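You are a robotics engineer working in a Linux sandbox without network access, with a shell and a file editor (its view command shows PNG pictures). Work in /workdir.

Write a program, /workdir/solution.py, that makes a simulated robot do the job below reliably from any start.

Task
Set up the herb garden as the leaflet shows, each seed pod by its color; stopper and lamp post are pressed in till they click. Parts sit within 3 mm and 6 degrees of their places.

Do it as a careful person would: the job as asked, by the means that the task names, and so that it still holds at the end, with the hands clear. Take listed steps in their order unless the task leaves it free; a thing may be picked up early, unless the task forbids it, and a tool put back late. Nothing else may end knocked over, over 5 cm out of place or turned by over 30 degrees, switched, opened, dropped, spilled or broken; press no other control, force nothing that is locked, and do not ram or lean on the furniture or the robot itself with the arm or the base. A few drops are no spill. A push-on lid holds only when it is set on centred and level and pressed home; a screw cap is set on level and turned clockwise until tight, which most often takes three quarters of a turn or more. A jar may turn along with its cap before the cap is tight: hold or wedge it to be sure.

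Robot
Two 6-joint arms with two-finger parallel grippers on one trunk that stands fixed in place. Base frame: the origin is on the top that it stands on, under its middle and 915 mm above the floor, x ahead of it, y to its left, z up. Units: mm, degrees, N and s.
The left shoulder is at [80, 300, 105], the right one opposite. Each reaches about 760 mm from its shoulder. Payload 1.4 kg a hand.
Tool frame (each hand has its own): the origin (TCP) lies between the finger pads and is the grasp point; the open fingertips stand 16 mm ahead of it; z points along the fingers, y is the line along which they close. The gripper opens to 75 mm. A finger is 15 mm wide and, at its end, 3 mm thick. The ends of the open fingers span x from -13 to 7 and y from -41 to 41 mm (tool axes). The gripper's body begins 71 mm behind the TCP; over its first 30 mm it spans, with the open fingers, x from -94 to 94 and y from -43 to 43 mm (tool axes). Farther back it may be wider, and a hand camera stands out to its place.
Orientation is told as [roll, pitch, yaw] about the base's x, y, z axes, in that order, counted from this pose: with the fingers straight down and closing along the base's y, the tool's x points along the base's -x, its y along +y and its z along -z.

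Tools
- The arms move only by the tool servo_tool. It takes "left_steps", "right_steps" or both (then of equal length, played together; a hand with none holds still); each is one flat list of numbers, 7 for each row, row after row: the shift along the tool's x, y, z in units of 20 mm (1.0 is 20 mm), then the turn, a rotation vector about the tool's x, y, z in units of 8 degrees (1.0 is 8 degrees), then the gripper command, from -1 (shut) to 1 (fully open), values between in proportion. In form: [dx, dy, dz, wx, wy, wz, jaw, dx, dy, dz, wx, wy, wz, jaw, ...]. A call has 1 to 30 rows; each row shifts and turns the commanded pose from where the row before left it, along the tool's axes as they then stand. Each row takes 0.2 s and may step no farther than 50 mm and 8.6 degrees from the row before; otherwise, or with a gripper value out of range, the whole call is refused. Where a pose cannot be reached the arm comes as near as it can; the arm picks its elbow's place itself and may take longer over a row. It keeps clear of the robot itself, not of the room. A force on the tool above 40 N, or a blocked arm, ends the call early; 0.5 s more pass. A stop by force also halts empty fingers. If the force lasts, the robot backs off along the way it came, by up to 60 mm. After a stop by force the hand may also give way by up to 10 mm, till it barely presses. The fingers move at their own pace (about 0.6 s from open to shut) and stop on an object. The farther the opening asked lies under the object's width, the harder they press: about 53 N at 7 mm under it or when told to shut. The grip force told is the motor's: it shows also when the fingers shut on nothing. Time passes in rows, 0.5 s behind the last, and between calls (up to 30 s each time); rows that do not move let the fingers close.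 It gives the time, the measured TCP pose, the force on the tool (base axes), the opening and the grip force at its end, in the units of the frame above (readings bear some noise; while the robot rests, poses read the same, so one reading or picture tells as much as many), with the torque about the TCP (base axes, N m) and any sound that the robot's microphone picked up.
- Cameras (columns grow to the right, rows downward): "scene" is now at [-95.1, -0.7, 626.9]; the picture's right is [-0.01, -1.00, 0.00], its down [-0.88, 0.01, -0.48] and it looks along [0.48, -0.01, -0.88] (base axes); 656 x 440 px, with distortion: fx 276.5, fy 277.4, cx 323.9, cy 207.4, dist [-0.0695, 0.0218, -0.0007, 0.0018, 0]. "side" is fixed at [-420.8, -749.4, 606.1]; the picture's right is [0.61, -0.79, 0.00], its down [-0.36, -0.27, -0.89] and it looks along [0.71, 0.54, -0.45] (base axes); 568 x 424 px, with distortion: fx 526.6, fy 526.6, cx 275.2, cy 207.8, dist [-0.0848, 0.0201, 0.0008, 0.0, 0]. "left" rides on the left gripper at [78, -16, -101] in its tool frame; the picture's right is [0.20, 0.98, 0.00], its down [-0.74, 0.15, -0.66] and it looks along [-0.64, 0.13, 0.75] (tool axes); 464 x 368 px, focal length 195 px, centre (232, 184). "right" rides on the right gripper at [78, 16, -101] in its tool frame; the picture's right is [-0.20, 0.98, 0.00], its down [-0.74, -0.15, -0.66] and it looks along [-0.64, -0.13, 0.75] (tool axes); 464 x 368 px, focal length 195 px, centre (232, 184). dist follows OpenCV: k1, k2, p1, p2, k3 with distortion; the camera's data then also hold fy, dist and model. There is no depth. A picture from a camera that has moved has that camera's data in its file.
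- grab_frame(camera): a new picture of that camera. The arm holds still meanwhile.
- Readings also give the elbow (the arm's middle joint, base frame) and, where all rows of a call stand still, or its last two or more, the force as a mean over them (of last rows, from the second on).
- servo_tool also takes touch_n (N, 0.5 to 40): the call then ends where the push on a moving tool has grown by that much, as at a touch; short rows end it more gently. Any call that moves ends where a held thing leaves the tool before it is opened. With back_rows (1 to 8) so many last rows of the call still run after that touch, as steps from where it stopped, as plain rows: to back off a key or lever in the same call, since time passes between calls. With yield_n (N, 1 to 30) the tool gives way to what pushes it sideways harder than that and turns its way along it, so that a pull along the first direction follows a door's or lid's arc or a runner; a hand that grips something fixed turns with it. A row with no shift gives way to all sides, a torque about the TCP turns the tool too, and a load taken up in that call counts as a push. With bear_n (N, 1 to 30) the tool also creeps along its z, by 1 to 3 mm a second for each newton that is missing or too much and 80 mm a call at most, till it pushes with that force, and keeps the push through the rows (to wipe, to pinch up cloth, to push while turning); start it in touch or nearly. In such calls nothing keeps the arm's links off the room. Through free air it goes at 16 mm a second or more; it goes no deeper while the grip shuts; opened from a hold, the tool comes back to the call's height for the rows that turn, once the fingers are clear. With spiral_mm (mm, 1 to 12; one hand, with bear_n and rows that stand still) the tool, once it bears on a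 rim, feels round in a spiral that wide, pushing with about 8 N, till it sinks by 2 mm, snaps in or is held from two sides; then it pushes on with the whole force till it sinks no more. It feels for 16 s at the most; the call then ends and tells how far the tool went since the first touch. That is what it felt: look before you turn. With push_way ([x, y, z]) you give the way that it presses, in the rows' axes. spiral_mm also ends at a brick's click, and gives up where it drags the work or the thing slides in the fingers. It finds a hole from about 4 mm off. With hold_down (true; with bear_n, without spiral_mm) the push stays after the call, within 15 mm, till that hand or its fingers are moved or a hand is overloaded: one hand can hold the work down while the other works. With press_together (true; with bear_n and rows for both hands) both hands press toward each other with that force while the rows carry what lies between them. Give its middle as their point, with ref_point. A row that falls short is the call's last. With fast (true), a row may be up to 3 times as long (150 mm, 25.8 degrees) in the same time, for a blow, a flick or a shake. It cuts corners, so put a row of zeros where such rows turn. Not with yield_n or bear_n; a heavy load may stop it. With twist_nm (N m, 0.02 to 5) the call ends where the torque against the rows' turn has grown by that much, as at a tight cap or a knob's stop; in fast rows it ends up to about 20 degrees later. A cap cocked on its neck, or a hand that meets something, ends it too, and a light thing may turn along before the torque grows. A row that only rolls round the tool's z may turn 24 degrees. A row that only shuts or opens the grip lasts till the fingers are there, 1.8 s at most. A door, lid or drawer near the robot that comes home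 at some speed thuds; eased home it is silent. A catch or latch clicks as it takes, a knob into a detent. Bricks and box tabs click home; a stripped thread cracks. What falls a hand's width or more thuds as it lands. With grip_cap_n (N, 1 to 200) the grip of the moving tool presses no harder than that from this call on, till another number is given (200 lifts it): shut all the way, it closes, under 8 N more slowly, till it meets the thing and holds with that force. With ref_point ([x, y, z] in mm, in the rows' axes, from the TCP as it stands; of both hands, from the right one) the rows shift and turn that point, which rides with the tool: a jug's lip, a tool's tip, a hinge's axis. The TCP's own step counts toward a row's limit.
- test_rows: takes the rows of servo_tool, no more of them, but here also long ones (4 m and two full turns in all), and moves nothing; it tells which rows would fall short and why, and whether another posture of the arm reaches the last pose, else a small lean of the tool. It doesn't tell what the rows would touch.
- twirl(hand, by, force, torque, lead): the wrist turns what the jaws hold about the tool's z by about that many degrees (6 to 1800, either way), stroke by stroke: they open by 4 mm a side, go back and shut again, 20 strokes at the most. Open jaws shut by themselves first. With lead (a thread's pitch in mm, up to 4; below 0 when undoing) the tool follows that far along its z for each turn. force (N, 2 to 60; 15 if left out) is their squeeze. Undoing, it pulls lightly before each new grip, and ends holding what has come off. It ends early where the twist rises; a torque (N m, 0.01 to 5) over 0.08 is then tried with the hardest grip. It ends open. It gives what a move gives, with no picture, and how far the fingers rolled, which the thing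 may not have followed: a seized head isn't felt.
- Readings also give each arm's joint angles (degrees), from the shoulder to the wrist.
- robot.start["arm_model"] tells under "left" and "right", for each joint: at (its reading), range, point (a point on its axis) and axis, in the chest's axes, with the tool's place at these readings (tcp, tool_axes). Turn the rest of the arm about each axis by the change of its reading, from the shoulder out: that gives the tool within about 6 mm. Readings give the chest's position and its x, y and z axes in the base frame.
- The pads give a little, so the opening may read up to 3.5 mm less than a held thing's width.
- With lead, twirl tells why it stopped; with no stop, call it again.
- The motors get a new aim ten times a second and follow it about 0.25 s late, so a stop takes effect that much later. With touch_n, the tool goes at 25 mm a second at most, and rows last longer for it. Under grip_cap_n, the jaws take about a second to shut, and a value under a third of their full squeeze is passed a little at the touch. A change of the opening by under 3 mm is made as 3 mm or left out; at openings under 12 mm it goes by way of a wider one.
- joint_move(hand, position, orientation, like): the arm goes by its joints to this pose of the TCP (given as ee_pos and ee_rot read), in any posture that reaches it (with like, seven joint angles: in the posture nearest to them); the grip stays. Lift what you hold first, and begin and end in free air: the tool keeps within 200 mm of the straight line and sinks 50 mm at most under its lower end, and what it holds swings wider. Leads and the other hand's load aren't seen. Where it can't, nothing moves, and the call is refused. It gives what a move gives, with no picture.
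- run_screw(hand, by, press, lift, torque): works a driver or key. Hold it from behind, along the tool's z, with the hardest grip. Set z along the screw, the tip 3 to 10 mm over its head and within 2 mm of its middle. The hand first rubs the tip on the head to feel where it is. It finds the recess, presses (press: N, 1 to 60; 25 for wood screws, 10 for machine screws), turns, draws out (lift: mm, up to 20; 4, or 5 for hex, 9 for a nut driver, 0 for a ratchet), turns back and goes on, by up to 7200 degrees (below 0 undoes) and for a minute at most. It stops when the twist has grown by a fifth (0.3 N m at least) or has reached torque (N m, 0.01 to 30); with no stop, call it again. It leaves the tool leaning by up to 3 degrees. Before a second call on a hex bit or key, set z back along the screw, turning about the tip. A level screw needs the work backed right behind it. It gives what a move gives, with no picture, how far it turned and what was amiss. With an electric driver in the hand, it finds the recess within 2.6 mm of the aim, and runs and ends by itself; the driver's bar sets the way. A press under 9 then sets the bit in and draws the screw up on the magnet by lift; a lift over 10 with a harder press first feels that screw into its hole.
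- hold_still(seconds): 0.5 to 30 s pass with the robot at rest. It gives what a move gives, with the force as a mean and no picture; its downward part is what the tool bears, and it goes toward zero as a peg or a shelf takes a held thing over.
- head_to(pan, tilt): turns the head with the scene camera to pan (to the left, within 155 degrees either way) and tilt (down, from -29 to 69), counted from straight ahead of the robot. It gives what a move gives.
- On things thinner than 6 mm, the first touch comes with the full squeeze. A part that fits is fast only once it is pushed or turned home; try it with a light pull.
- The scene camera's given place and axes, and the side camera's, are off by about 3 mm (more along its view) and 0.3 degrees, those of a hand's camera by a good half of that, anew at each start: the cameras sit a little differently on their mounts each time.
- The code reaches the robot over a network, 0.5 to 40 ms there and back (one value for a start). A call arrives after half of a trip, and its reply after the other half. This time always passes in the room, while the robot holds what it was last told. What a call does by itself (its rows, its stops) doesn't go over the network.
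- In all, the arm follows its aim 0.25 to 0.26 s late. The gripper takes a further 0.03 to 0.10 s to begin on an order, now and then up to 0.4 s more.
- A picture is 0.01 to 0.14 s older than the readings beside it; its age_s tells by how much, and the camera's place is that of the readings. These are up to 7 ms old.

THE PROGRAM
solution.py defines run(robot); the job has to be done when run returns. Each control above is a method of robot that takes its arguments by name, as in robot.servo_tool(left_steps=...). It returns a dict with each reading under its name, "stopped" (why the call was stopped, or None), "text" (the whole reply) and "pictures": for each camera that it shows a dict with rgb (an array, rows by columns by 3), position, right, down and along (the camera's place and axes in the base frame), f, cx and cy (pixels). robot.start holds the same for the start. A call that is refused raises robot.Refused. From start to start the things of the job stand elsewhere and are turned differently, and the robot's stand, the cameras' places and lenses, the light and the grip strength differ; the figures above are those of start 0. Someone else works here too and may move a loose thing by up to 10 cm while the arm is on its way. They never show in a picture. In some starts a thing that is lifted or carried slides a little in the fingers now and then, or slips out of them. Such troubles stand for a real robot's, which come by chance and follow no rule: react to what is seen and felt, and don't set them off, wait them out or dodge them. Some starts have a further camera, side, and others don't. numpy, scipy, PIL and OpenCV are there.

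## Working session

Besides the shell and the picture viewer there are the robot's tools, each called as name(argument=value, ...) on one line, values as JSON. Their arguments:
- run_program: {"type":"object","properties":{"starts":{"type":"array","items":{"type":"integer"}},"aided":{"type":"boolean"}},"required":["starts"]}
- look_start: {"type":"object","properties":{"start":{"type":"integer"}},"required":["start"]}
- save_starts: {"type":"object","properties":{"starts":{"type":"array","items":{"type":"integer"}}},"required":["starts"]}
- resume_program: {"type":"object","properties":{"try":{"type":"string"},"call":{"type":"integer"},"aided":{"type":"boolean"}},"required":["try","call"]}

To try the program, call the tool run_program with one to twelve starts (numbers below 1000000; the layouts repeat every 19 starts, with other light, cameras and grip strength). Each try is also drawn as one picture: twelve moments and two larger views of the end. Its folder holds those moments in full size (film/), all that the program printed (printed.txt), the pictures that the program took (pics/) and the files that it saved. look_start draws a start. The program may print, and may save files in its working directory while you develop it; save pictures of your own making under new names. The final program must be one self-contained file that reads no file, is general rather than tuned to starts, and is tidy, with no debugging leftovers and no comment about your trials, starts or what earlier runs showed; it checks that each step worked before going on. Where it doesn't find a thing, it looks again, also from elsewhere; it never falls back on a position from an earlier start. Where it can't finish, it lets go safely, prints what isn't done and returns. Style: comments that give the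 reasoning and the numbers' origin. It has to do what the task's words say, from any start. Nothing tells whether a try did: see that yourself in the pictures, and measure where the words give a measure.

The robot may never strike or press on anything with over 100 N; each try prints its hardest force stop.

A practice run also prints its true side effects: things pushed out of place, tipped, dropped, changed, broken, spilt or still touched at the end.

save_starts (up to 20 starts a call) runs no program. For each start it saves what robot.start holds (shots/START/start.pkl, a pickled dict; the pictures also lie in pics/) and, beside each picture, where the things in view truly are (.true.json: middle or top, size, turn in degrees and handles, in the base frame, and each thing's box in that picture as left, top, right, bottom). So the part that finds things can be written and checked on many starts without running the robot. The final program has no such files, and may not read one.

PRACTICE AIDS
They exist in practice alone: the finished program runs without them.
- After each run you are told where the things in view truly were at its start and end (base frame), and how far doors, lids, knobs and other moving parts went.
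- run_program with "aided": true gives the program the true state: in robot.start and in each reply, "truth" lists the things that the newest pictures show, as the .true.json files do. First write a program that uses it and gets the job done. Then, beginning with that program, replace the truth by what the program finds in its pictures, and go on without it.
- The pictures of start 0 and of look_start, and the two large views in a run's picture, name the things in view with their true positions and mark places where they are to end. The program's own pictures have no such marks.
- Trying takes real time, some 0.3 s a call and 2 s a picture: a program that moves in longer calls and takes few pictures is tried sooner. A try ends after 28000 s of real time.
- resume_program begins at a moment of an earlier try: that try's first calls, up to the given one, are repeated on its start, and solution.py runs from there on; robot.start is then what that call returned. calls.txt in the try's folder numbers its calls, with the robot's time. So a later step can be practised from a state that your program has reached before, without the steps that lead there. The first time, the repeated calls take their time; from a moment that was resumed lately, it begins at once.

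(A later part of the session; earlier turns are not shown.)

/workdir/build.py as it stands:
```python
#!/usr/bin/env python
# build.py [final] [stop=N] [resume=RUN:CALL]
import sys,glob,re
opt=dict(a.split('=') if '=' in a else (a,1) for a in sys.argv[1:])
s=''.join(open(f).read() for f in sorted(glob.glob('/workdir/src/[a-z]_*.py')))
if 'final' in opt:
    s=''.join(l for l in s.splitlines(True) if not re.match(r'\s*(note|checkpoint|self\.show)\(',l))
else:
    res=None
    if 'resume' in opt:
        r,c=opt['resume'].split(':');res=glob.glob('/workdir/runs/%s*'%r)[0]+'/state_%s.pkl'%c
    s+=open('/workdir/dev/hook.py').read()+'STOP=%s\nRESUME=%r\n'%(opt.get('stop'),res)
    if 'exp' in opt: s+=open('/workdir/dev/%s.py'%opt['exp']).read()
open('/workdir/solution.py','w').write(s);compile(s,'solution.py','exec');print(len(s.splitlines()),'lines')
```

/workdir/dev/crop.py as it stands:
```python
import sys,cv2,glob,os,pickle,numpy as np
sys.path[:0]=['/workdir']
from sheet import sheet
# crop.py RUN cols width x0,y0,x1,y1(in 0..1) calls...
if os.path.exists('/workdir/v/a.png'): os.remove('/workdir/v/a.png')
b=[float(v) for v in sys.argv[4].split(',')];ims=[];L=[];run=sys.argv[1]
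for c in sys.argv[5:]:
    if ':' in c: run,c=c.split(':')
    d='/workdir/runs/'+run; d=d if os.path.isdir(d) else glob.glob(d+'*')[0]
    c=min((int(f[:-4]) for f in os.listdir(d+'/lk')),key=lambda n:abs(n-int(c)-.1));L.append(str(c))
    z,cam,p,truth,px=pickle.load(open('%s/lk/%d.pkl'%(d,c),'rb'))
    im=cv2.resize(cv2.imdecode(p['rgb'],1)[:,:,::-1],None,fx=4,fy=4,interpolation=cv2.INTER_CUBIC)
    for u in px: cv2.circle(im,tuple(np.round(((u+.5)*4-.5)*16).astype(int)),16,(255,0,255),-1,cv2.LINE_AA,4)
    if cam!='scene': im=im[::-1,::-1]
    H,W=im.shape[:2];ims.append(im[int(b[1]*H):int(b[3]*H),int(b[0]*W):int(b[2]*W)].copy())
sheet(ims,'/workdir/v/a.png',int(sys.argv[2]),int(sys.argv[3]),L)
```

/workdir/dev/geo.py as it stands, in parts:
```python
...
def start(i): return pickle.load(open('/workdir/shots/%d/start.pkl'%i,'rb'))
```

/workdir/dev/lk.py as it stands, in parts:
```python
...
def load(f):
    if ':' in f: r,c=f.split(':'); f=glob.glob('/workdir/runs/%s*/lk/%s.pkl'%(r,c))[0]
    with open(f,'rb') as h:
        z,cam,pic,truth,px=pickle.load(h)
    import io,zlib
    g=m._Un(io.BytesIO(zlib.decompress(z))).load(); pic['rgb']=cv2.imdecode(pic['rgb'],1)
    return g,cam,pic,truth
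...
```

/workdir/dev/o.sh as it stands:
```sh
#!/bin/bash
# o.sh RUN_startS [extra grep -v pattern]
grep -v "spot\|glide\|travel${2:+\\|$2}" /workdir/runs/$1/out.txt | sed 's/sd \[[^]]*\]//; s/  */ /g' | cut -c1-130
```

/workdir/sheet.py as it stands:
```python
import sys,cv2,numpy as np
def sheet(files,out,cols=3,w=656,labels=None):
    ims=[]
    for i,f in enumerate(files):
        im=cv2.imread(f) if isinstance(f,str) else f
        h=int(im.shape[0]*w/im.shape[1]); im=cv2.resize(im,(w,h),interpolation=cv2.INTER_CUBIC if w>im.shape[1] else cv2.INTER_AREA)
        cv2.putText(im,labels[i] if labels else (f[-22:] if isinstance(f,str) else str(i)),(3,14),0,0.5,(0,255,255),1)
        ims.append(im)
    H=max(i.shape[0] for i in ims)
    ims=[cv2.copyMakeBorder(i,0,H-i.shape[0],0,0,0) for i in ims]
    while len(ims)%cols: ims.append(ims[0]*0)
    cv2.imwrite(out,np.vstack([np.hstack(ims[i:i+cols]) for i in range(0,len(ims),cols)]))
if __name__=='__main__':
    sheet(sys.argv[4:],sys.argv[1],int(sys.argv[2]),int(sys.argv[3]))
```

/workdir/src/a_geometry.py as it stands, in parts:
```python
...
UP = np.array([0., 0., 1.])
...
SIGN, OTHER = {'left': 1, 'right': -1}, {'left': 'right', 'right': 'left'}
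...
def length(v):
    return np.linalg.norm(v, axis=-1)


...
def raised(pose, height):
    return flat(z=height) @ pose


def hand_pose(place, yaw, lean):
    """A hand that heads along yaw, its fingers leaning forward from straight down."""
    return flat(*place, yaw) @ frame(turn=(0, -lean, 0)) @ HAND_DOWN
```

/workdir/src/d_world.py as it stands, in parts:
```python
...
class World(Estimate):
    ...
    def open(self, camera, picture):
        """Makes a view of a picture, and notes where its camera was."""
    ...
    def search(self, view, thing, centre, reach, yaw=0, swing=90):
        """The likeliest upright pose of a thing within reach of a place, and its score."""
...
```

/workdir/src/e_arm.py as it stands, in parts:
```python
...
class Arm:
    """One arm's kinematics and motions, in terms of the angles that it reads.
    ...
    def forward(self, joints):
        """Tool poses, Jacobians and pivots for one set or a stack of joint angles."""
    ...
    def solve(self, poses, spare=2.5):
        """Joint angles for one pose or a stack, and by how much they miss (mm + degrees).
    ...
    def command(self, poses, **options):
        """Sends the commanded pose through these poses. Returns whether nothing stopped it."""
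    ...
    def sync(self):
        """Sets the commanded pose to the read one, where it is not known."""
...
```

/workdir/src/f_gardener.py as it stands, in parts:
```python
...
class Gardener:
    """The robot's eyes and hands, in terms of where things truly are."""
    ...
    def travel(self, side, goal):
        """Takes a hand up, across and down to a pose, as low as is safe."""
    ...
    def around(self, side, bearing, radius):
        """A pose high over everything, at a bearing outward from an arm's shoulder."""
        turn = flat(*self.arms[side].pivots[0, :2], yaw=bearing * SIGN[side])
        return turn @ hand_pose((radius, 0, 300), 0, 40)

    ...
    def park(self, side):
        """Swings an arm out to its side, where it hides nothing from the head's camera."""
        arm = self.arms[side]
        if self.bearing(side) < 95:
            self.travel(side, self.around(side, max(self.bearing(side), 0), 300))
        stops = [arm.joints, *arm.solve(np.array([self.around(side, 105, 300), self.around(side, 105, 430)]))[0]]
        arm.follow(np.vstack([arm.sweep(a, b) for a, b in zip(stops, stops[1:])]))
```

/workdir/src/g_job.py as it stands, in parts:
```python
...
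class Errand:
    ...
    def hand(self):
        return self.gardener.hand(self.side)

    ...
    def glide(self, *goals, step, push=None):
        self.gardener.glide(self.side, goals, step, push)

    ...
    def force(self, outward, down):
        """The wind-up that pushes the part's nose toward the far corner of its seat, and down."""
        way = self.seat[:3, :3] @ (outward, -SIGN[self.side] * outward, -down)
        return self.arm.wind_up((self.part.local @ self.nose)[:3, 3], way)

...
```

View /workdir/v/a.png

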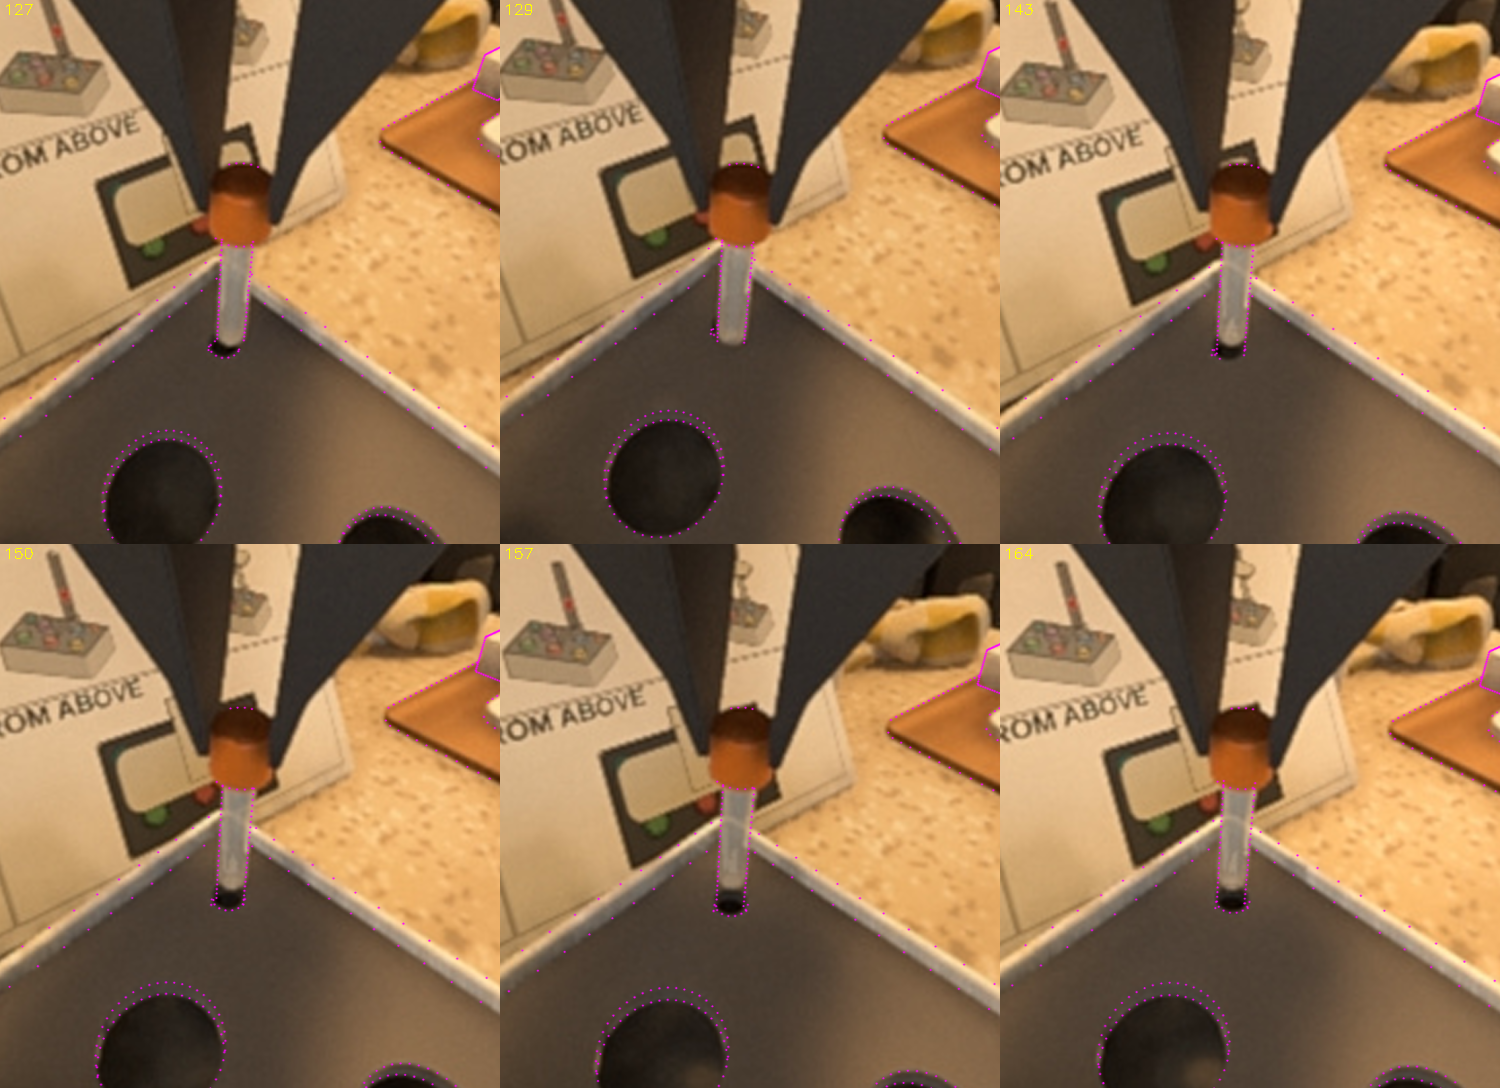

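```bash
cd /workdir && dev/o.sh 030_start4 'watch\|look' | awk '/== dome purple/,/== dome green/' | head -48 | cut -c1-110; echo; dev/o.sh 030_start20 'watch\|look' | awk '/== stopper/,/== blue pod/' | head -64 | cut -c1-110
```

```text
== dome purple pod
 plan cost 0.0 lean 18 back 0 turn 0 spin 45
 width 29.4
 in hand [-1. 0.2 -0.2 0.1 0.2 -0.1]
 hover [-0.2 2.4 38.9 0.6 -0.2 0. ] [-4. -7.7 -4.2] TRUE [313.0, 92.0] z115 t1 y52
 seen [-2.2 0.3 9. 0. 1.1 -0. ] [4.8 7. 2.7] TRUE [314.0, 89.0] z86 t1 y52
 sunk [-2. 0.1 -0.9 -0. 0.8 0. ] [4.1 6.4 3.6] 
 weigh dome -0.24 -> 0.19
 BLOCKED [ 7.1 -0.2 8.4 -0.4 -1.9 -0. ] [4.1 6.4 3.6] TRUE [320.0, 96.0] z83 t6 y64
 hover [ 1. 0.7 36.6 0.3 -0.4 0. ] [-4.2 -5.7 -3.1] TRUE [316.0, 91.0] z112 t5 y64
 seen [-3. 0.1 11. 0.1 0.5 -0. ] [2.5 3.4 0.3] TRUE [314.0, 88.0] z87 t4 y64
 sunk [-0.6 0.5 4.5 0.2 -0. 0. ] [3. 5.3 6.7] 
 BLOCKED [-1.4 0.1 5.1 0.1 0. -0. ] [3. 5.3 6.7] TRUE [315.0, 89.0] z81 t4 y64
 hover [-0.2 0.2 33.7 0. -1.6 0. ] [-4.5 -7. -3.5] TRUE [315.0, 90.0] z110 t4 y64
 seen [-1. 0.4 17.8 -0.1 0.3 0. ] [ 0.1 -1.1 1.2] TRUE [315.0, 89.0] z94 t4 y64
 sunk [-0.7 -0.6 5.7 -0.1 -0.4 -0. ] [3.5 6.1 4.8] 
 BLOCKED [-1.6 0.1 5.1 -0.1 -0.2 -0. ] [3.5 6.1 4.8] TRUE [315.0, 89.0] z81 t4 y65
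 hover [ 0.6 -1. 33.4 0.3 -1.6 0. ] [-5. -7.2 -3.4] TRUE [317.0, 90.0] z109 t4 y64
 seen [-0.6 -1.1 18.2 0. 0.3 -0. ] [ 0. -0.8 1.7] TRUE [316.0, 89.0] z94 t4 y64
 sunk [-0. -0.4 5.9 0. -0.3 0. ] [4.9 5.9 5.3] 
 BLOCKED [-0.9 -0.4 5. 0. -0.1 0. ] [4.9 5.9 5.3] TRUE [316.0, 89.0] z81 t4 y64
 hover [ 0.3 -0.5 31. -0.1 -0.8 -0. ] [-4.5 -7.4 -3.5] TRUE [316.0, 90.0] z107 t4 y65
 seen [-1.2 0.5 13.7 -0.1 0.6 0. ] [-0.2 -0.5 1.3] TRUE [315.0, 89.0] z89 t4 y64
 sunk [-0.3 -0.2 5.9 -0.1 -0.1 -0. ] [3.8 6.7 4.7] 
 BLOCKED [-1.2 0.6 4.9 0. 0.1 -0. ] [3.8 6.7 4.7] TRUE [315.0, 89.0] z80 t4 y65
 hover [ 0.7 0.1 32.2 -0.1 -0.5 -0. ] [-5. -7.1 -3.4] TRUE [316.0, 91.0] z108 t4 y65
 seen [-0.7 0.2 11.5 -0.2 0.8 0. ] [3.9 6. 1.6] TRUE [315.0, 90.0] z87 t4 y65
 sunk [-0.4 -0.5 4.4 -0.2 0.2 0. ] [4. 6.9 4.5] 
 BLOCKED [-1. 0. 4.5 -0.3 0.2 0. ] [4. 6.9 4.5] TRUE [315.0, 89.0] z80 t4 y65
!! TROUBLE it does not go in
 plan cost 0.0 lean 18 back 0 turn 0 spin 45
 width 28.9
 in hand [ 0.6 0.2 0.4 -0. -0.1 0.2]
 hover [-0.8 3.8 36.5 0.7 -0.2 0. ] [-3.8 -7.7 -4.1] TRUE [312.0, 91.0] z113 t1 y64
 seen [-0.7 1. 9.8 -0. 1. 0. ] [3.9 7. 2.4] TRUE [314.0, 90.0] z87 t1 y64
 sunk [-0.3 -0.1 -1. -0.1 0.4 0. ] [4.5 6.5 3. ] 
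 IN [-1.3 0.3 -1. -0.1 0.4 0. ] [4.5 6.5 3. ] TRUE [315.0, 89.0] z76 t1 y64
 seated [-1. 0.3 -0.9 -0.1 -0. -0. ] [4.5 6.5 3. ] TRUE [315.0, 89.0] z76 t1 y64
 released [-1.1 0.3 -1.1 -0.2 0.1 0. ] [-4.3 -7.1 -3.8] TRUE [315.0, 89.0] z76 t0 y64 sc0.33
## call 394 t 1943
== dome blue pod
 plan cost 0.0 lean 18 back 0 turn -15 spin 60
 plan cost 0.2 lean 18 back 0 turn -30 spin 75
 width 29.4
 in hand [-0.9 0.6 -1.5 0.2 0.3 -0. ]
 hover [-1.7 2.3 35.2 -0.1 0.1 0. ] [-3. -4.4 -2.9] TRUE [324.0, -1.0] z112 t0 y82
 seen [-1.4 0.6 17.7 0.2 0. -0. ] [-0.3 0.1 1.8] TRUE [325.0, -1.0] z95 t0 y81
 sunk [-0. -0.1 3. -0. -0.1 -0. ] [0.3 0.1 2.5] 

== stopper deck
 plan cost 3.0 lean 27 back 0 turn 0 spin -30
 width 12.9
 in hand [-0.3 -0.2 -0.3 0. 0.2 0. ]
 weigh stopper 0.36 -> 0.46
 hover [ 1.3 2. 32.8 0.2 -0.3 0. ] [-3.6 3.3 -2.7] TRUE [329.0, 136.0] z98 t12 y-25
 seen [ 1. -0.4 19.8 -0.2 -0.8 -0. ] [ 1.7 -0.3 1.8] TRUE [329.0, 134.0] z84 t11 y-26
 sunk [ 0.6 0.1 2.9 0. -0.1 0. ] [ 1.4 -0.7 6.1] 
 BLOCKED [-0.3 -0.2 3.9 -0.1 -0.1 -0. ] [ 1.4 -0.7 6.1] TRUE [328.0, 135.0] z67 t12 y-26
 hover [-0.3 -0.2 31.6 0.1 -1.1 0. ] [-4.1 2.7 -2.9] TRUE [329.0, 135.0] z95 t12 y-25
 seen [ 0.5 -1.3 18. -0. -0.5 -0. ] [-0.5 -0.5 2.3] TRUE [330.0, 133.0] z80 t13 y-26
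 sunk [ 0.7 0.5 2.2 -0. -0.3 -0. ] [ 0.5 -1.1 4.6] 
 IN [ 1.3 0.8 2. -0.1 -1.3 -0. ] [ 0.5 -1.1 4.6] TRUE [331.0, 135.0] z64 t13 y-25
 down [ 2.1 0.7 2.7 -0.1 -0.7 -0. ] [-4. 3.5 0.3] 
 pressed [ 2.2 0.7 2.5 -0.1 -0.7 -0. ] [-0.8 0.9 3.9] 
 pressed [ 2.4 0.7 2.3 -0. -0.7 -0. ] [-1.3 0.6 8.2] 
 pressed [ 2.5 0.7 2.1 -0. -0.7 -0. ] [-0.9 0.5 13.6] 
 pressed [ 1.6 1.4 1.8 0.1 -0.5 0. ] [-1.9 1.1 20.4] 
 pressed [ 0.2 1.7 -0.4 0.2 -0.2 0. ] [-0.9 0.6 24. ] 
 pressed [-0.7 1.8 -3.1 0.3 0.3 -0. ] [-1.2 0.9 27.9] 
 pressed [-0.5 2.2 -3.2 0.4 0.3 -0. ] [-2.4 1.4 32.9] 
 pressed [-0.4 2.5 -3.5 0.5 0.3 -0. ] [-1.4 1.2 38.7] 
 hover [-0.2 -1.1 31.1 -0. 0.2 0. ] [-4.2 2.8 -3. ] TRUE [330.0, 134.0] z94 t13 y-26
 seen [-0.5 -0.5 16.6 -0.1 0. 0. ] [ 3.3 -2.9 2.1] TRUE [330.0, 134.0] z79 t13 y-26
 sunk [ 0.5 -0.2 2.1 -0.1 -0.3 -0. ] [ 0.1 -0.5 4.5] 
 IN [ 1.3 -0.7 2.3 -0.2 -1.5 -0. ] [ 0.1 -0.5 4.5] TRUE [331.0, 134.0] z64 t13 y-25
 down [ 1.4 -0.4 2.6 -0.1 -0.9 -0. ] [-4.7 2.4 0.8] 
 pressed [ 1.3 -0.6 2.4 -0.1 -0.8 -0. ] [-1.9 1. 3.9] 
 pressed [ 1.1 -0.4 1.8 -0.1 -0.7 -0. ] [-0.5 0.9 9.2] 
 pressed [ 0.9 -0.1 1.5 0. -0.6 0. ] [ 0.7 -0.1 15.9] 
 pressed [ 1. 0.2 1.4 0.1 -0.6 0. ] [-1. 0.8 19.9] 
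 pressed [-0.1 0.5 -0.2 0.2 -0.4 0. ] [-1.1 0.8 24.4] 
 pressed [-1.5 0.7 -2.9 0.3 0.1 -0. ] [-1.6 0.8 27.5] 
 pressed [-1.4 0.7 -3.2 0.3 0.1 -0. ] [-1.5 1. 33.6] 
 pressed [-1.2 1.1 -3.4 0.4 0.1 -0. ] [-1.5 0.9 39.1] 
 hover [-1.8 -1. 29.3 -0.4 1.1 0. ] [-5.1 2.5 -2.8] TRUE [329.0, 134.0] z92 t13 y-26
 seen [-0.5 1. 13.4 0.2 0.8 -0. ] [ 4.7 -2.1 1.5] TRUE [331.0, 135.0] z75 t12 y-25
 sunk [ 0.7 -0.6 2.4 -0.2 -0.1 -0. ] [ 4.6 -1.8 2.7] 
 IN [ 1.1 0.1 2.7 -0.2 -1. -0. ] [ 4.6 -1.8 2.7] TRUE [332.0, 134.0] z65 t11 y-25
 down [ 1.2 1.2 2.6 0.5 -0.8 0. ] [0. 1.1 4.1] 
 pressed [ 1.4 1.2 2.5 0.5 -0.8 0. ] [ 0.2 -0. 4.9] 
 pressed [ 1.3 1.3 2.1 0.6 -0.8 0. ] [-1. 1.1 8.4] 
 pressed [ 1.2 1.3 1.7 0.6 -0.7 0. ] [ 0.7 -0.1 15.3] 
 pressed [ 1.1 1.4 1.5 0.6 -0.9 0. ] [-0. 0.5 20.5] 
 pressed [ 0.4 1.7 0.4 0.6 -0.8 0. ] [-0.8 0.6 24.1] 
 pressed [-1.2 1.9 -3.2 0.7 -0.3 0. ] [-1.2 1. 27.8] 
 pressed [-1.2 1.9 -3.4 0.7 -0.3 0. ] [-2. 1.4 33.3] 
 pressed [-1.2 2.2 -3.5 0.8 -0.3 0. ] [-1.7 1.6 38.1] 
 hover [-1.1 -1.9 30.9 -0.3 0.7 0. ] [-4.8 2. -2.4] TRUE [330.0, 133.0] z93 t10 y-26
 seen [-0.1 -0.6 17. 0.2 0.2 -0. ] [ 3.8 -2.8 1.9] TRUE [331.0, 133.0] z79 t10 y-26
 sunk [-0.1 -0.3 2.1 0.1 0.1 -0. ] [ 2.4 -2.2 4.7] 
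 IN [ 0.9 0.3 2.2 0.1 -0.6 0. ] [ 2.4 -2.2 4.7] TRUE [332.0, 134.0] z64 t10 y-26
 down [ 0.6 0.6 2.2 0.1 -0.5 0. ] [ 0.9 -0.2 5.9] 
 pressed [ 0.7 0.6 2.2 0.1 -0.5 0. ] [-0. -0.1 4.8] 
 pressed [ 0.7 0.9 1.9 0.2 -0.4 0. ] [-0.8 0.4 8.8] 
 pressed [ 0.6 0.9 1.6 0.2 -0.3 0. ] [-0.3 0. 14.2] 
 pressed [ 0.7 1.2 1.6 0.3 -0.3 0. ] [-1.9 1.1 19.2] 
 pressed [-0.2 1.5 0.5 0.4 -0.1 0. ] [-1.2 0.9 24.3] 
 pressed [-1.6 1.6 -3.4 0.5 0.7 -0. ] [-2.1 1.2 26.9] 
 pressed [-1.5 1.8 -3.5 0.5 0.7 -0. ] [-2.8 2.1 32.7] 
 pressed [-1.5 1.8 -3.7 0.5 0.7 -0. ] [-2.5 1.8 37.5] 
 hover [-1. -0.9 30.3 -0.2 1.3 0. ] [-4.6 2.5 -2.8] TRUE [331.0, 133.0] z93 t9 y-26
 seen [-0.1 0.3 14.2 0.2 0.2 -0. ] [ 4.7 -2.6 1.7] TRUE [332.0, 134.0] z77 t8 y-26
 sunk [-0.9 -0.1 1.7 -0. 0.3 0. ] [ 2.4 -1.1 3.8] 
```

```bash
cd /workdir && tail -qn1 runs/030_start*/printed.txt | head -12; grep -h "calls" runs/030_start*/printed.txt; dev/o.sh 030_start20 'watch' | awk '/== stopper/,/hover/' | head; python dev/crop.py 030_start20 4 380 0.3,0.3,0.7,0.85 $(dev/o.sh 030_start20 'watch' | awk '/== stopper/,/seen/' | awk '/look/{print $2}' | head -8) && echo ok
```

```text
calls 452 real 2500 cpu 114
calls 561 real 3292 cpu 141
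calls 753 real 5307 cpu 183
calls 856 real 5689 cpu 215
calls 720 real 5073 cpu 174
calls 698 real 4911 cpu 173
calls 492 real 2800 cpu 120
calls 214 real 1270 cpu 85
calls 527 real 3014 cpu 131
calls 441 real 2534 cpu 111
calls 687 real 4772 cpu 182
calls 173 real 1164 cpu 84
calls 452 real 2500 cpu 114
calls 561 real 3292 cpu 141
calls 753 real 5307 cpu 183
calls 856 real 5689 cpu 215
calls 720 real 5073 cpu 174
calls 698 real 4911 cpu 173
calls 492 real 2800 cpu 120
calls 214 real 1270 cpu 85
calls 527 real 3014 cpu 131
calls 441 real 2534 cpu 111
calls 687 real 4772 cpu 182
calls 173 real 1164 cpu 84
== stopper deck
 plan cost 3.0 lean 27 back 0 turn 0 spin -30
 look 128 left | all 0.59
 look 130 left | all 0.61
 width 12.9
 look 134 left | all 0.61
 in hand [-0.3 -0.2 -0.3 0. 0.2 0. ]
 weigh stopper 0.36 -> 0.46
 look 136 left stopper 0.79 | all 0.59
 look 138 left stopper 0.67 | all 0.62
ok
```

View /workdir/v/a.png

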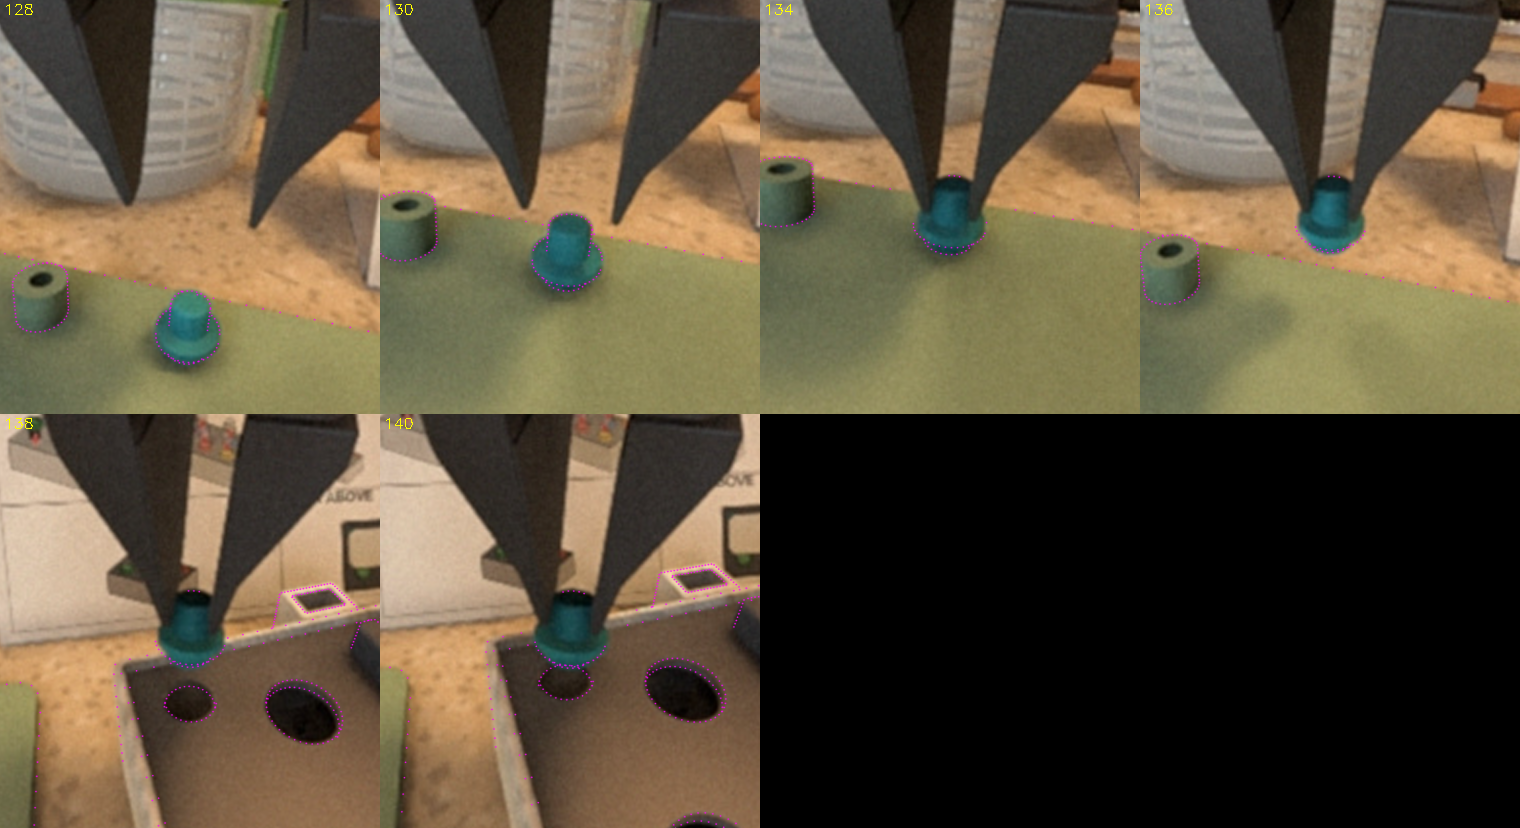

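```bash
cd /workdir && cat > dev/t32.py <<'E'
import sys,glob,re,collections,numpy as np
R=collections.defaultdict(list)
for run in sys.argv[1:]:
  for f in sorted(glob.glob('/workdir/runs/%s*/out.txt'%run)):
    part=None;cur=None
    for l in open(f):
        w=l.split()
        if not w: continue
        if w[0]=='==': part=w[1] if w[2]!='pod' or w[1]=='dome' else 'pod'
        if w[0]=='plan': lean=int(w[4])
        if w[0]=='width': cur=dict(w=float(w[1]),lean=lean,run=f.split('/')[3][-7:],n=0)
        if w[0]=='seen' and cur and 't' not in cur:
            o=[float(x) for x in re.search(r'\[([^\]]*)\]',l).group(1).split()]
            m=re.search(r' t(\d+) ',l); cur['t']=int(m.group(1)) if m else -1; cur['e']=np.hypot(o[3],o[4]); R[part].append(cur)
        if w[0]=='sunk' and cur:
            o=[float(x) for x in re.search(r'\[([^\]]*)\]',l).group(1).split()]
            cur.setdefault('sunk',o)
        if w[0]=='BLOCKED' and cur: cur['n']+=1
for p,L in R.items():
    if p in('stopper','dipstick'): print(p,' '.join('%s:w%.1f/l%d/t%d/b%d'%(c['run'][-2:],c['w'],c['lean'],c['t'],c['n']) for c in L))
    print(p,len(L),'width',np.percentile([c['w'] for c in L],[0,10,50,90,100]).round(1),'tilt err',np.percentile([abs(c['t']-c['e']) for c in L],[50,90,100]).round(1),'blocked first',sum(c['n']>0 for c in L),
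      'sunk xy',np.percentile([np.hypot(*c['sunk'][:2]) for c in L if 'sunk' in c],[50,75,90,100]).round(1))
E
python dev/t32.py 030 029 028
```

```text
pump 22 width [39.4 39.4 39.4 39.6 39.6] tilt err [0.6 0.9 1.2] blocked first 6 sunk xy [1.  2.8 3.1 4.2]
deck 20 width [11.2 11.4 11.5 11.6 11.6] tilt err [0.2 0.9 1.4] blocked first 1 sunk xy [ 0.8  1.4  1.8 10.5]
dipstick 10:w15.7/l30/t0/b0 11:w15.7/l14/t1/b0 14:w15.5/l18/t1/b0 20:w15.5/l27/t1/b0 21:w15.4/l18/t0/b1 24:w15.6/l24/t1/b0 28:w15.7/l24/t1/b0 t3:w15.7/l14/t0/b6 31:w15.1/l24/t1/b1 32:w15.5/l30/t0/b0 t4:w15.7/l27/t0/b0 t1:w15.1/l19/t1/b0 12:w15.2/l10/t4/b1 t2:w15.5/l16/t0/b0 t3:w15.5/l16/t1/b0 t5:w15.8/l16/t0/b2 t6:w15.2/l12/t1/b0 t7:w15.2/l19/t1/b0 t9:w15.8/l19/t1/b0
dipstick 19 width [15.1 15.2 15.5 15.7 15.8] tilt err [0.4 0.9 3.3] blocked first 5 sunk xy [1.1 2.2 3.9 4.6]
stopper 10:w13.4/l11/t0/b0 11:w13.3/l11/t1/b0 14:w13.3/l11/t1/b1 20:w12.9/l27/t11/b1 20:w12.9/l24/t2/b0 21:w12.4/l11/t0/b0 24:w13.2/l11/t0/b1 28:w12.5/l21/t0/b0 31:w12.2/l24/t5/b3 32:w13.0/l11/t2/b0 t4:w13.2/l24/t7/b1 t1:w12.6/l11/t0/b0 12:w12.8/l11/t1/b0 13:w13.1/l11/t1/b1 t2:w13.1/l11/t1/b0 t3:w13.3/l11/t1/b0 t5:w12.4/l11/t1/b0 t6:w12.5/l11/t0/b0 t7:w12.4/l11/t0/b0 t9:w13.2/l11/t1/b0
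stopper 20 width [12.2 12.4 13.  13.3 13.4] tilt err [ 0.6  4.6 10.2] blocked first 6 sunk xy [0.7 1.2 2.5 4. ]
pod 93 width [36.5 37.2 37.4 37.6 37.8] tilt err [0.5 1.  1.9] blocked first 12 sunk xy [1.  1.7 2.6 6.8]
dome 92 width [28.4 28.6 29.  29.4 29.4] tilt err [0.5 0.9 6.7] blocked first 18 sunk xy [1.  1.9 2.8 6.3]
post 22 width [22.6 22.9 23.2 23.5 24.1] tilt err [10.8 11.8 12.1] blocked first 5 sunk xy [2.  3.6 5.7 9.1]
hood 22 width [29.4 29.4 29.5 29.6 29.6] tilt err [0.4 1.  4.2] blocked first 10 sunk xy [ 2.2  4.9  5.3 12.3]
```

```bash
cd /workdir && cat > dev/expD.py <<'E'

def _follow2(self, path, push=None):
    way, anchor, orders, last = np.zeros(6), self.joints, [], np.zeros(6)
    for i, joints in enumerate(path):
        moved = abs(joints - anchor) > THR
        way, anchor, last = np.where(moved, np.sign(joints - anchor), way), np.where(moved, joints, anchor), np.where(moved, i, last)
        orders.append(joints + self.middle + way * self.band)
    driven = (way != 0) & (last >= len(path) - 4)
    self.joints = path[-1] - way
    arrived = self.command(self.forward(np.array(orders))[0])
    short = np.clip(path[-1] - self.joints, -.6, .6) * driven
    self.middle = np.clip(self.middle + GAIN * short, -1.5, 1.5)
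    self.band = np.clip(self.band + GAIN * way * short, .2, 2)
    return arrived
_follow1 = Arm.follow
_cmd = Arm.command
LOG = []
def _command(self, poses, **o):
    r = _cmd(self, poses, **o); LOG.append((self.side, self.solve(poses[-1], spare=None)[0], self.solve(self.read, spare=None)[0], self.joints.copy(), self.force.copy(), len(poses))); return r
Arm.command = _command
def _run(robot):
    global THR, GAIN
    g = Gardener(robot); rng = np.random.default_rng(int(abs(robot.start['left_ee_pos'][0]) * 10)); R = {}
    for side in SIGN:
        g.arms[side].sync(); g.glide(side, [raised(g.hand(side), 190)], 12); g.park(side)
    for side in SIGN:
        arm = g.arms[side]
        g.travel(side, g.around(side, 60, 260)); g.travel(side, g.around(side, -20, 260))
        for trial in range(28):
            S = trial % 4
            Arm.follow = _follow1 if S < 2 else _follow2; THR, GAIN = .1, (.35 if S == 2 else .25)
            g.travel(side, hand_pose((rng.uniform(270, 330), SIGN[side] * 200, 270), 0, 30))
            p = np.array([rng.uniform(240, 370), rng.uniform(-70, 130) * (1 if side == 'left' else 0) + rng.uniform(-60, 120) * (side == 'right'), 125])
            out = p - arm.pivots[0]; yaw = np.degrees(np.arctan2(out[1], out[0])) + rng.uniform(-10, 10)
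            G = lambda h: hand_pose(p + h * UP, yaw, 18)
            err = lambda: (g.hand(side)[:3, 3] - p)
            g.travel(side, G(25)); p[:2] += rng.normal(size=2) * 2
            g.glide(side, [G(10)], 3); p[:2] += rng.normal(size=2) * .7
            e0 = err(); n = 0
            if S in (1, 2):
                for h in (7, 5.5, 4, 4):
                    if n and length(err()[:2]) < .9: break
                    g.glide(side, [G(h)], 1.5); n += 1
            if S == 3:
                for h in (7, 4.5, 2): g.glide(side, [G(h)], 1.5); n += 1
            e1 = err()
            g.glide(side, [G(-1)], 1.5)
            R.setdefault(S, []).append((length(e0[:2]), length(e1[:2]), length(err()[:2]), abs(err()[2] + 1), n))
        g.travel(side, g.around(side, 0, 260)); g.park(side)
    _pickle.dump((R, LOG), open('R.pkl', 'wb'))
E
python build.py exp=expD
```

```text
1719 lines
```

run_program(starts=[3,4,20,31], aided=true)

```text
start 3: the program ran to its end; ended at 914 s after 342 calls; force stops 5, the hardest at 40 N; side effects: none; picture: runs/031_start3/film.png
truly, at the start (base frame, mm): herb garden tank middle [322.0, 39.0, 38.0], turned -80.0 degrees; water pump middle [335.0, 252.0, 32.0], turned -94.0 degrees; pod deck middle [228.0, 360.0, 21.0], turned -94.0 degrees; basil seed pod middle [245.0, -433.0, 33.0], turned -87.0 degrees; clear dome middle [302.0, -310.0, 23.0], turned -87.0 degrees; chili seed pod middle [250.0, -553.0, 33.0], turned -87.0 degrees; clear dome middle [305.0, -370.0, 23.0], turned -87.0 degrees; dill seed pod middle [239.0, -313.0, 33.0], turned -87.0 degrees; clear dome middle [308.0, -430.0, 23.0], turned -87.0 degrees; thyme seed pod middle [242.0, -373.0, 33.0], turned -87.0 degrees; clear dome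 middle [311.0, -490.0, 23.0], turned -87.0 degrees; mint seed pod middle [248.0, -493.0, 33.0], turned -87.0 degrees; clear dome middle [313.0, -550.0, 23.0], turned -87.0 degrees; orange dipstick middle [345.0, 392.0, 42.0], turned -94.0 degrees; grow lamp hood middle [415.0, -425.0, 26.0], turned -87.0 degrees; teal filler stopper middle [340.0, 327.0, 21.0], turned -94.0 degrees
truly, at the end (base frame, mm): herb garden tank middle [322.0, 39.0, 38.0], turned -80.0 degrees; water pump middle [335.0, 252.0, 32.0], turned -94.0 degrees; pod deck middle [228.0, 360.0, 21.0], turned -94.0 degrees; basil seed pod middle [245.0, -433.0, 33.0], turned -87.0 degrees; clear dome middle [302.0, -310.0, 23.0], turned -87.0 degrees; chili seed pod middle [250.0, -553.0, 33.0], turned -87.0 degrees; clear dome middle [305.0, -370.0, 23.0], turned -87.0 degrees; dill seed pod middle [239.0, -313.0, 33.0], turned -87.0 degrees; clear dome middle [308.0, -430.0, 23.0], turned -87.0 degrees; thyme seed pod middle [242.0, -373.0, 33.0], turned -87.0 degrees; clear dome middle [311.0, -490.0, 23.0], turned -87.0 degrees; mint seed pod middle [248.0, -493.0, 33.0], turned -87.0 degrees; clear dome middle [313.0, -550.0, 23.0], turned -87.0 degrees; orange dipstick middle [345.0, 392.0, 42.0], turned -94.0 degrees; grow lamp hood middle [415.0, -425.0, 26.0], turned -87.0 degrees; teal filler stopper middle [340.0, 327.0, 21.0], turned -94.0 degrees
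calls 342 real 1755 cpu 5

start 4: the program ran to its end; ended at 854 s after 328 calls; force stops 0; side effects: none; picture: runs/031_start4/film.png
truly, at the start (base frame, mm): herb garden tank middle [314.0, 45.0, 38.0], turned -90.0 degrees; water pump middle [375.0, 249.0, 32.0], turned -91.0 degrees; pod deck middle [263.0, 352.0, 21.0], turned -91.0 degrees; basil seed pod middle [245.0, -413.0, 33.0], turned -91.0 degrees; clear dome middle [310.0, -295.0, 23.0], turned -91.0 degrees; chili seed pod middle [243.0, -533.0, 33.0], turned -91.0 degrees; clear dome middle [309.0, -355.0, 23.0], turned -91.0 degrees; dill seed pod middle [247.0, -293.0, 33.0], turned -91.0 degrees; clear dome middle [308.0, -415.0, 23.0], turned -91.0 degrees; thyme seed pod middle [246.0, -353.0, 33.0], turned -91.0 degrees; clear dome middle [307.0, -475.0, 23.0], turned -91.0 degrees; mint seed pod middle [244.0, -473.0, 33.0], turned -91.0 degrees; clear dome middle [306.0, -535.0, 23.0], turned -91.0 degrees; orange dipstick middle [378.0, 389.0, 42.0], turned -91.0 degrees; grow lamp hood middle [416.0, -416.0, 26.0], turned -91.0 degrees; teal filler stopper middle [377.0, 324.0, 21.0], turned -91.0 degrees
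truly, at the end (base frame, mm): herb garden tank middle [314.0, 45.0, 38.0], turned -90.0 degrees; water pump middle [375.0, 249.0, 32.0], turned -91.0 degrees; pod deck middle [263.0, 352.0, 21.0], turned -91.0 degrees; basil seed pod middle [245.0, -413.0, 33.0], turned -91.0 degrees; clear dome middle [310.0, -295.0, 23.0], turned -91.0 degrees; chili seed pod middle [243.0, -533.0, 33.0], turned -91.0 degrees; clear dome middle [309.0, -355.0, 23.0], turned -91.0 degrees; dill seed pod middle [247.0, -293.0, 33.0], turned -91.0 degrees; clear dome middle [308.0, -415.0, 23.0], turned -91.0 degrees; thyme seed pod middle [246.0, -353.0, 33.0], turned -91.0 degrees; clear dome middle [307.0, -475.0, 23.0], turned -91.0 degrees; mint seed pod middle [244.0, -473.0, 33.0], turned -91.0 degrees; clear dome middle [306.0, -535.0, 23.0], turned -91.0 degrees; orange dipstick middle [378.0, 389.0, 42.0], turned -91.0 degrees; grow lamp hood middle [416.0, -416.0, 26.0], turned -91.0 degrees; teal filler stopper middle [377.0, 324.0, 21.0], turned -91.0 degrees
calls 328 real 1598 cpu 5

start 20: the program ran to its end; ended at 854 s after 325 calls; force stops 0; side effects: none; picture: runs/031_start20/film.png
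truly, at the start (base frame, mm): herb garden tank middle [315.0, 49.0, 38.0], turned -92.0 degrees; water pump middle [379.0, 249.0, 32.0], turned -89.0 degrees; pod deck middle [263.0, 347.0, 21.0], turned -89.0 degrees; basil seed pod middle [250.0, -423.0, 33.0], turned -93.0 degrees; clear dome middle [319.0, -306.0, 23.0], turned -93.0 degrees; chili seed pod middle [243.0, -543.0, 33.0], turned -93.0 degrees; clear dome middle [315.0, -366.0, 23.0], turned -93.0 degrees; dill seed pod middle [256.0, -303.0, 33.0], turned -93.0 degrees; clear dome middle [312.0, -426.0, 23.0], turned -93.0 degrees; thyme seed pod middle [253.0, -363.0, 33.0], turned -93.0 degrees; clear dome middle [309.0, -486.0, 23.0], turned -93.0 degrees; mint seed pod middle [246.0, -483.0, 33.0], turned -93.0 degrees; clear dome middle [306.0, -546.0, 23.0], turned -93.0 degrees; orange dipstick middle [376.0, 389.0, 42.0], turned -89.0 degrees; grow lamp hood middle [420.0, -432.0, 26.0], turned -93.0 degrees; teal filler stopper middle [378.0, 324.0, 21.0], turned -89.0 degrees
truly, at the end (base frame, mm): herb garden tank middle [315.0, 49.0, 38.0], turned -92.0 degrees; water pump middle [379.0, 249.0, 32.0], turned -89.0 degrees; pod deck middle [263.0, 347.0, 21.0], turned -89.0 degrees; basil seed pod middle [250.0, -423.0, 33.0], turned -93.0 degrees; clear dome middle [319.0, -306.0, 23.0], turned -93.0 degrees; chili seed pod middle [243.0, -543.0, 33.0], turned -93.0 degrees; clear dome middle [315.0, -366.0, 23.0], turned -93.0 degrees; dill seed pod middle [256.0, -303.0, 33.0], turned -93.0 degrees; clear dome middle [312.0, -426.0, 23.0], turned -93.0 degrees; thyme seed pod middle [253.0, -363.0, 33.0], turned -93.0 degrees; clear dome middle [309.0, -486.0, 23.0],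 turned -93.0 degrees; mint seed pod middle [246.0, -483.0, 33.0], turned -93.0 degrees; clear dome middle [306.0, -546.0, 23.0], turned -93.0 degrees; orange dipstick middle [376.0, 389.0, 42.0], turned -89.0 degrees; grow lamp hood middle [420.0, -432.0, 26.0], turned -93.0 degrees; teal filler stopper middle [378.0, 324.0, 21.0], turned -89.0 degrees
calls 325 real 1610 cpu 5

start 31: the program ran to its end; ended at 887 s after 348 calls; force stops 0; side effects: none; picture: runs/031_start31/film.png
truly, at the start (base frame, mm): herb garden tank middle [274.0, 44.0, 38.0], turned -98.0 degrees; water pump middle [373.0, 252.0, 32.0], turned -91.0 degrees; pod deck middle [261.0, 354.0, 21.0], turned -91.0 degrees; basil seed pod middle [240.0, -426.0, 33.0], turned -86.0 degrees; clear dome middle [296.0, -303.0, 23.0], turned -86.0 degrees; chili seed pod middle [248.0, -546.0, 33.0], turned -86.0 degrees; clear dome middle [300.0, -363.0, 23.0], turned -86.0 degrees; dill seed pod middle [233.0, -307.0, 33.0], turned -86.0 degrees; clear dome middle [303.0, -423.0, 23.0], turned -86.0 degrees; thyme seed pod middle [237.0, -367.0, 33.0], turned -86.0 degrees; clear dome middle [307.0, -482.0, 23.0], turned -86.0 degrees; mint seed pod middle [244.0, -486.0, 33.0], turned -86.0 degrees; clear dome middle [311.0, -542.0, 23.0], turned -86.0 degrees; orange dipstick middle [376.0, 392.0, 42.0], turned -91.0 degrees; grow lamp hood middle [411.0, -416.0, 26.0], turned -86.0 degrees; teal filler stopper middle [375.0, 327.0, 21.0], turned -91.0 degrees
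truly, at the end (base frame, mm): herb garden tank middle [274.0, 44.0, 38.0], turned -98.0 degrees; water pump middle [373.0, 252.0, 32.0], turned -91.0 degrees; pod deck middle [261.0, 354.0, 21.0], turned -91.0 degrees; basil seed pod middle [240.0, -426.0, 33.0], turned -86.0 degrees; clear dome middle [296.0, -303.0, 23.0], turned -86.0 degrees; chili seed pod middle [248.0, -546.0, 33.0], turned -86.0 degrees; clear dome middle [300.0, -363.0, 23.0], turned -86.0 degrees; dill seed pod middle [233.0, -307.0, 33.0], turned -86.0 degrees; clear dome middle [303.0, -423.0, 23.0], turned -86.0 degrees; thyme seed pod middle [237.0, -367.0, 33.0], turned -86.0 degrees; clear dome middle [307.0, -482.0, 23.0], turned -86.0 degrees; mint seed pod middle [244.0, -486.0, 33.0], turned -86.0 degrees; clear dome middle [311.0, -542.0, 23.0], turned -86.0 degrees; orange dipstick middle [376.0, 392.0, 42.0], turned -91.0 degrees; grow lamp hood middle [411.0, -416.0, 26.0], turned -86.0 degrees; teal filler stopper middle [375.0, 327.0, 21.0], turned -91.0 degrees
calls 348 real 1663 cpu 5
```

```bash
cd /workdir; grep -B2 -A2 "text:" runs/031_start3/out.txt | cut -c1-220 | head -40; cat > dev/t33.py <<'E'
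import sys,glob,pickle,numpy as np
A={}
for f in sorted(glob.glob('/workdir/runs/031*/R.pkl')):
    R,LOG=pickle.load(open(f,'rb'))
    for S,L in R.items(): A.setdefault(S,[]).extend(L)
for S,L in A.items():
    L=np.array(L); print(S,len(L),*['%s %s'%(n,np.percentile(L[:,i],[50,75,90,100]).round(1)) for i,n in enumerate(('e0','e1','end','z'))],'n',L[:,4].mean().round(1))
E
python dev/t33.py
```

```text
   travel right [ 288.7 -200.   270. ] room 18 at 0 [-0.9 -2.4 -4.  -0.2 -0.6  0.2]
   travel right [331.5 110.2 150. ] room 18 at 0 [-33.9  -2.6  16.9   0.5 -10.   -0.1]
      text: stops so far: 1, the hardest at 40 N | stopped in row 7 (right hand): the force on the tool passed its limit at 40 N (the readings are from after the stop); the commanded pose is now the measured one
      text: stops so far: 1, the hardest at 40 N
   glide [-34.4  -7.1  40.1   0.4  -7.4   0.4] [-5.  -9.  -3.4]
      text: stops so far: 1, the hardest at 40 N
      text: stops so far: 2, the hardest at 40 N | stopped in row 4 (right hand): the force on the tool passed its limit at 40 N (the readings are from after the stop); the commanded pose is now the measured one
      text: stops so far: 2, the hardest at 40 N
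   glide [-32.9   2.6  41.1  -0.2  -6.6  -0.5] [ -6.3 -10.7   0.1]
      text: stops so far: 2, the hardest at 40 N
      text: stops so far: 2, the hardest at 40 N
   glide [-43.5   0.7 -10.5   0.6 -11.4  -0.8] [-6.1 -9.2 -9.4]
      text: stops so far: 3, the hardest at 40 N | stopped in row 30 (right hand): the force on the tool passed its limit at 40 N (the readings are from after the stop); the commanded pose is now the measured one
      text: stops so far: 3, the hardest at 40 N
   glide [-31.4   1.9  31.8   0.3  -6.4   0.1] [-0.6 -0.9  0.6]
      text: stops so far: 3, the hardest at 40 N
      text: stops so far: 3, the hardest at 40 N
   glide [-42.2   2.4 -20.3   0.  -11.6  -0.6] [-4.1 -5.1 -5.6]
      text: stops so far: 3, the hardest at 40 N
      text: stops so far: 3, the hardest at 40 N
   glide [-16.4  -2.    2.6   0.1  -3.9   0.1] [-4.9 -6.8 -4.6]
      text: stops so far: 3, the hardest at 40 N
   travel right [ 324.6 -200.   270. ] room 18 at 0 [10.7 -6.5 -9.4  0.7  1.7  0.3]
      text: stops so far: 3, the hardest at 40 N
      text: stops so far: 3, the hardest at 40 N
   travel right [255.1  44.3 150. ] room 18 at 0 [-5.7  3.4 -4.1 -0.1 -1.3 -0.4]
      text: stops so far: 3, the hardest at 40 N
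   glide [-3.3 -0.5 -1.8  0.1 -0.8 -0.2] [3.  5.9 2.5]
      text: stops so far: 3, the hardest at 40 N
   glide [-2.9  0.  -1.7  0.  -0.4  0.3] [1.7 2.5 2.6]
      text: stops so far: 3, the hardest at 40 N
   glide [-1.   0.1  0.4  0.  -0.3  0. ] [3.6 6.1 2.2]
      text: stops so far: 3, the hardest at 40 N
   glide [-1.3 -0.1 -1.   0.  -0.2 -0. ] [1.2 1.9 1.8]
      text: stops so far: 3, the hardest at 40 N
   glide [-0.6 -0.1 -0.   0.  -0.1 -0. ] [1.3 2.8 2.4]
      text: stops so far: 3, the hardest at 40 N
   travel right [ 304.4 -200.   270. ] room 18 at 0 [ 3.4 -2.1 -6.3  0.1  0.4 -0.3]
      text: stops so far: 3, the hardest at 40 N
   travel right [261.1  58.8 150. ] room 18 at 0 [-2.3  1.7 -1.8  0.1 -0.5  0. ]
0 56 e0 [ 1.2  2.   2.9 41.1] e1 [ 1.2  2.   2.9 41.1] end [ 0.6  1.1  1.6 33. ] z [ 1.2  2.3  3.7 25.2] n 0.0
1 56 e0 [1.2 1.8 2.1 3. ] e1 [0.5 0.8 0.8 2.9] end [0.6 0.8 1.  1.9] z [1.2 1.9 3.2 4.8] n 1.6
2 56 e0 [ 1.2  1.9  2.7 46.1] e1 [ 0.5  0.7  0.8 34. ] end [ 0.5  0.8  1.2 16.5] z [0.5 1.1 2.1 5. ] n 1.7
3 56 e0 [ 1.4  1.9  3.  17.4] e1 [0.5 0.9 1.5 2.2] end [0.6 0.9 1.3 6.9] z [ 0.7  1.4  2.3 12. ] n 3.0
```

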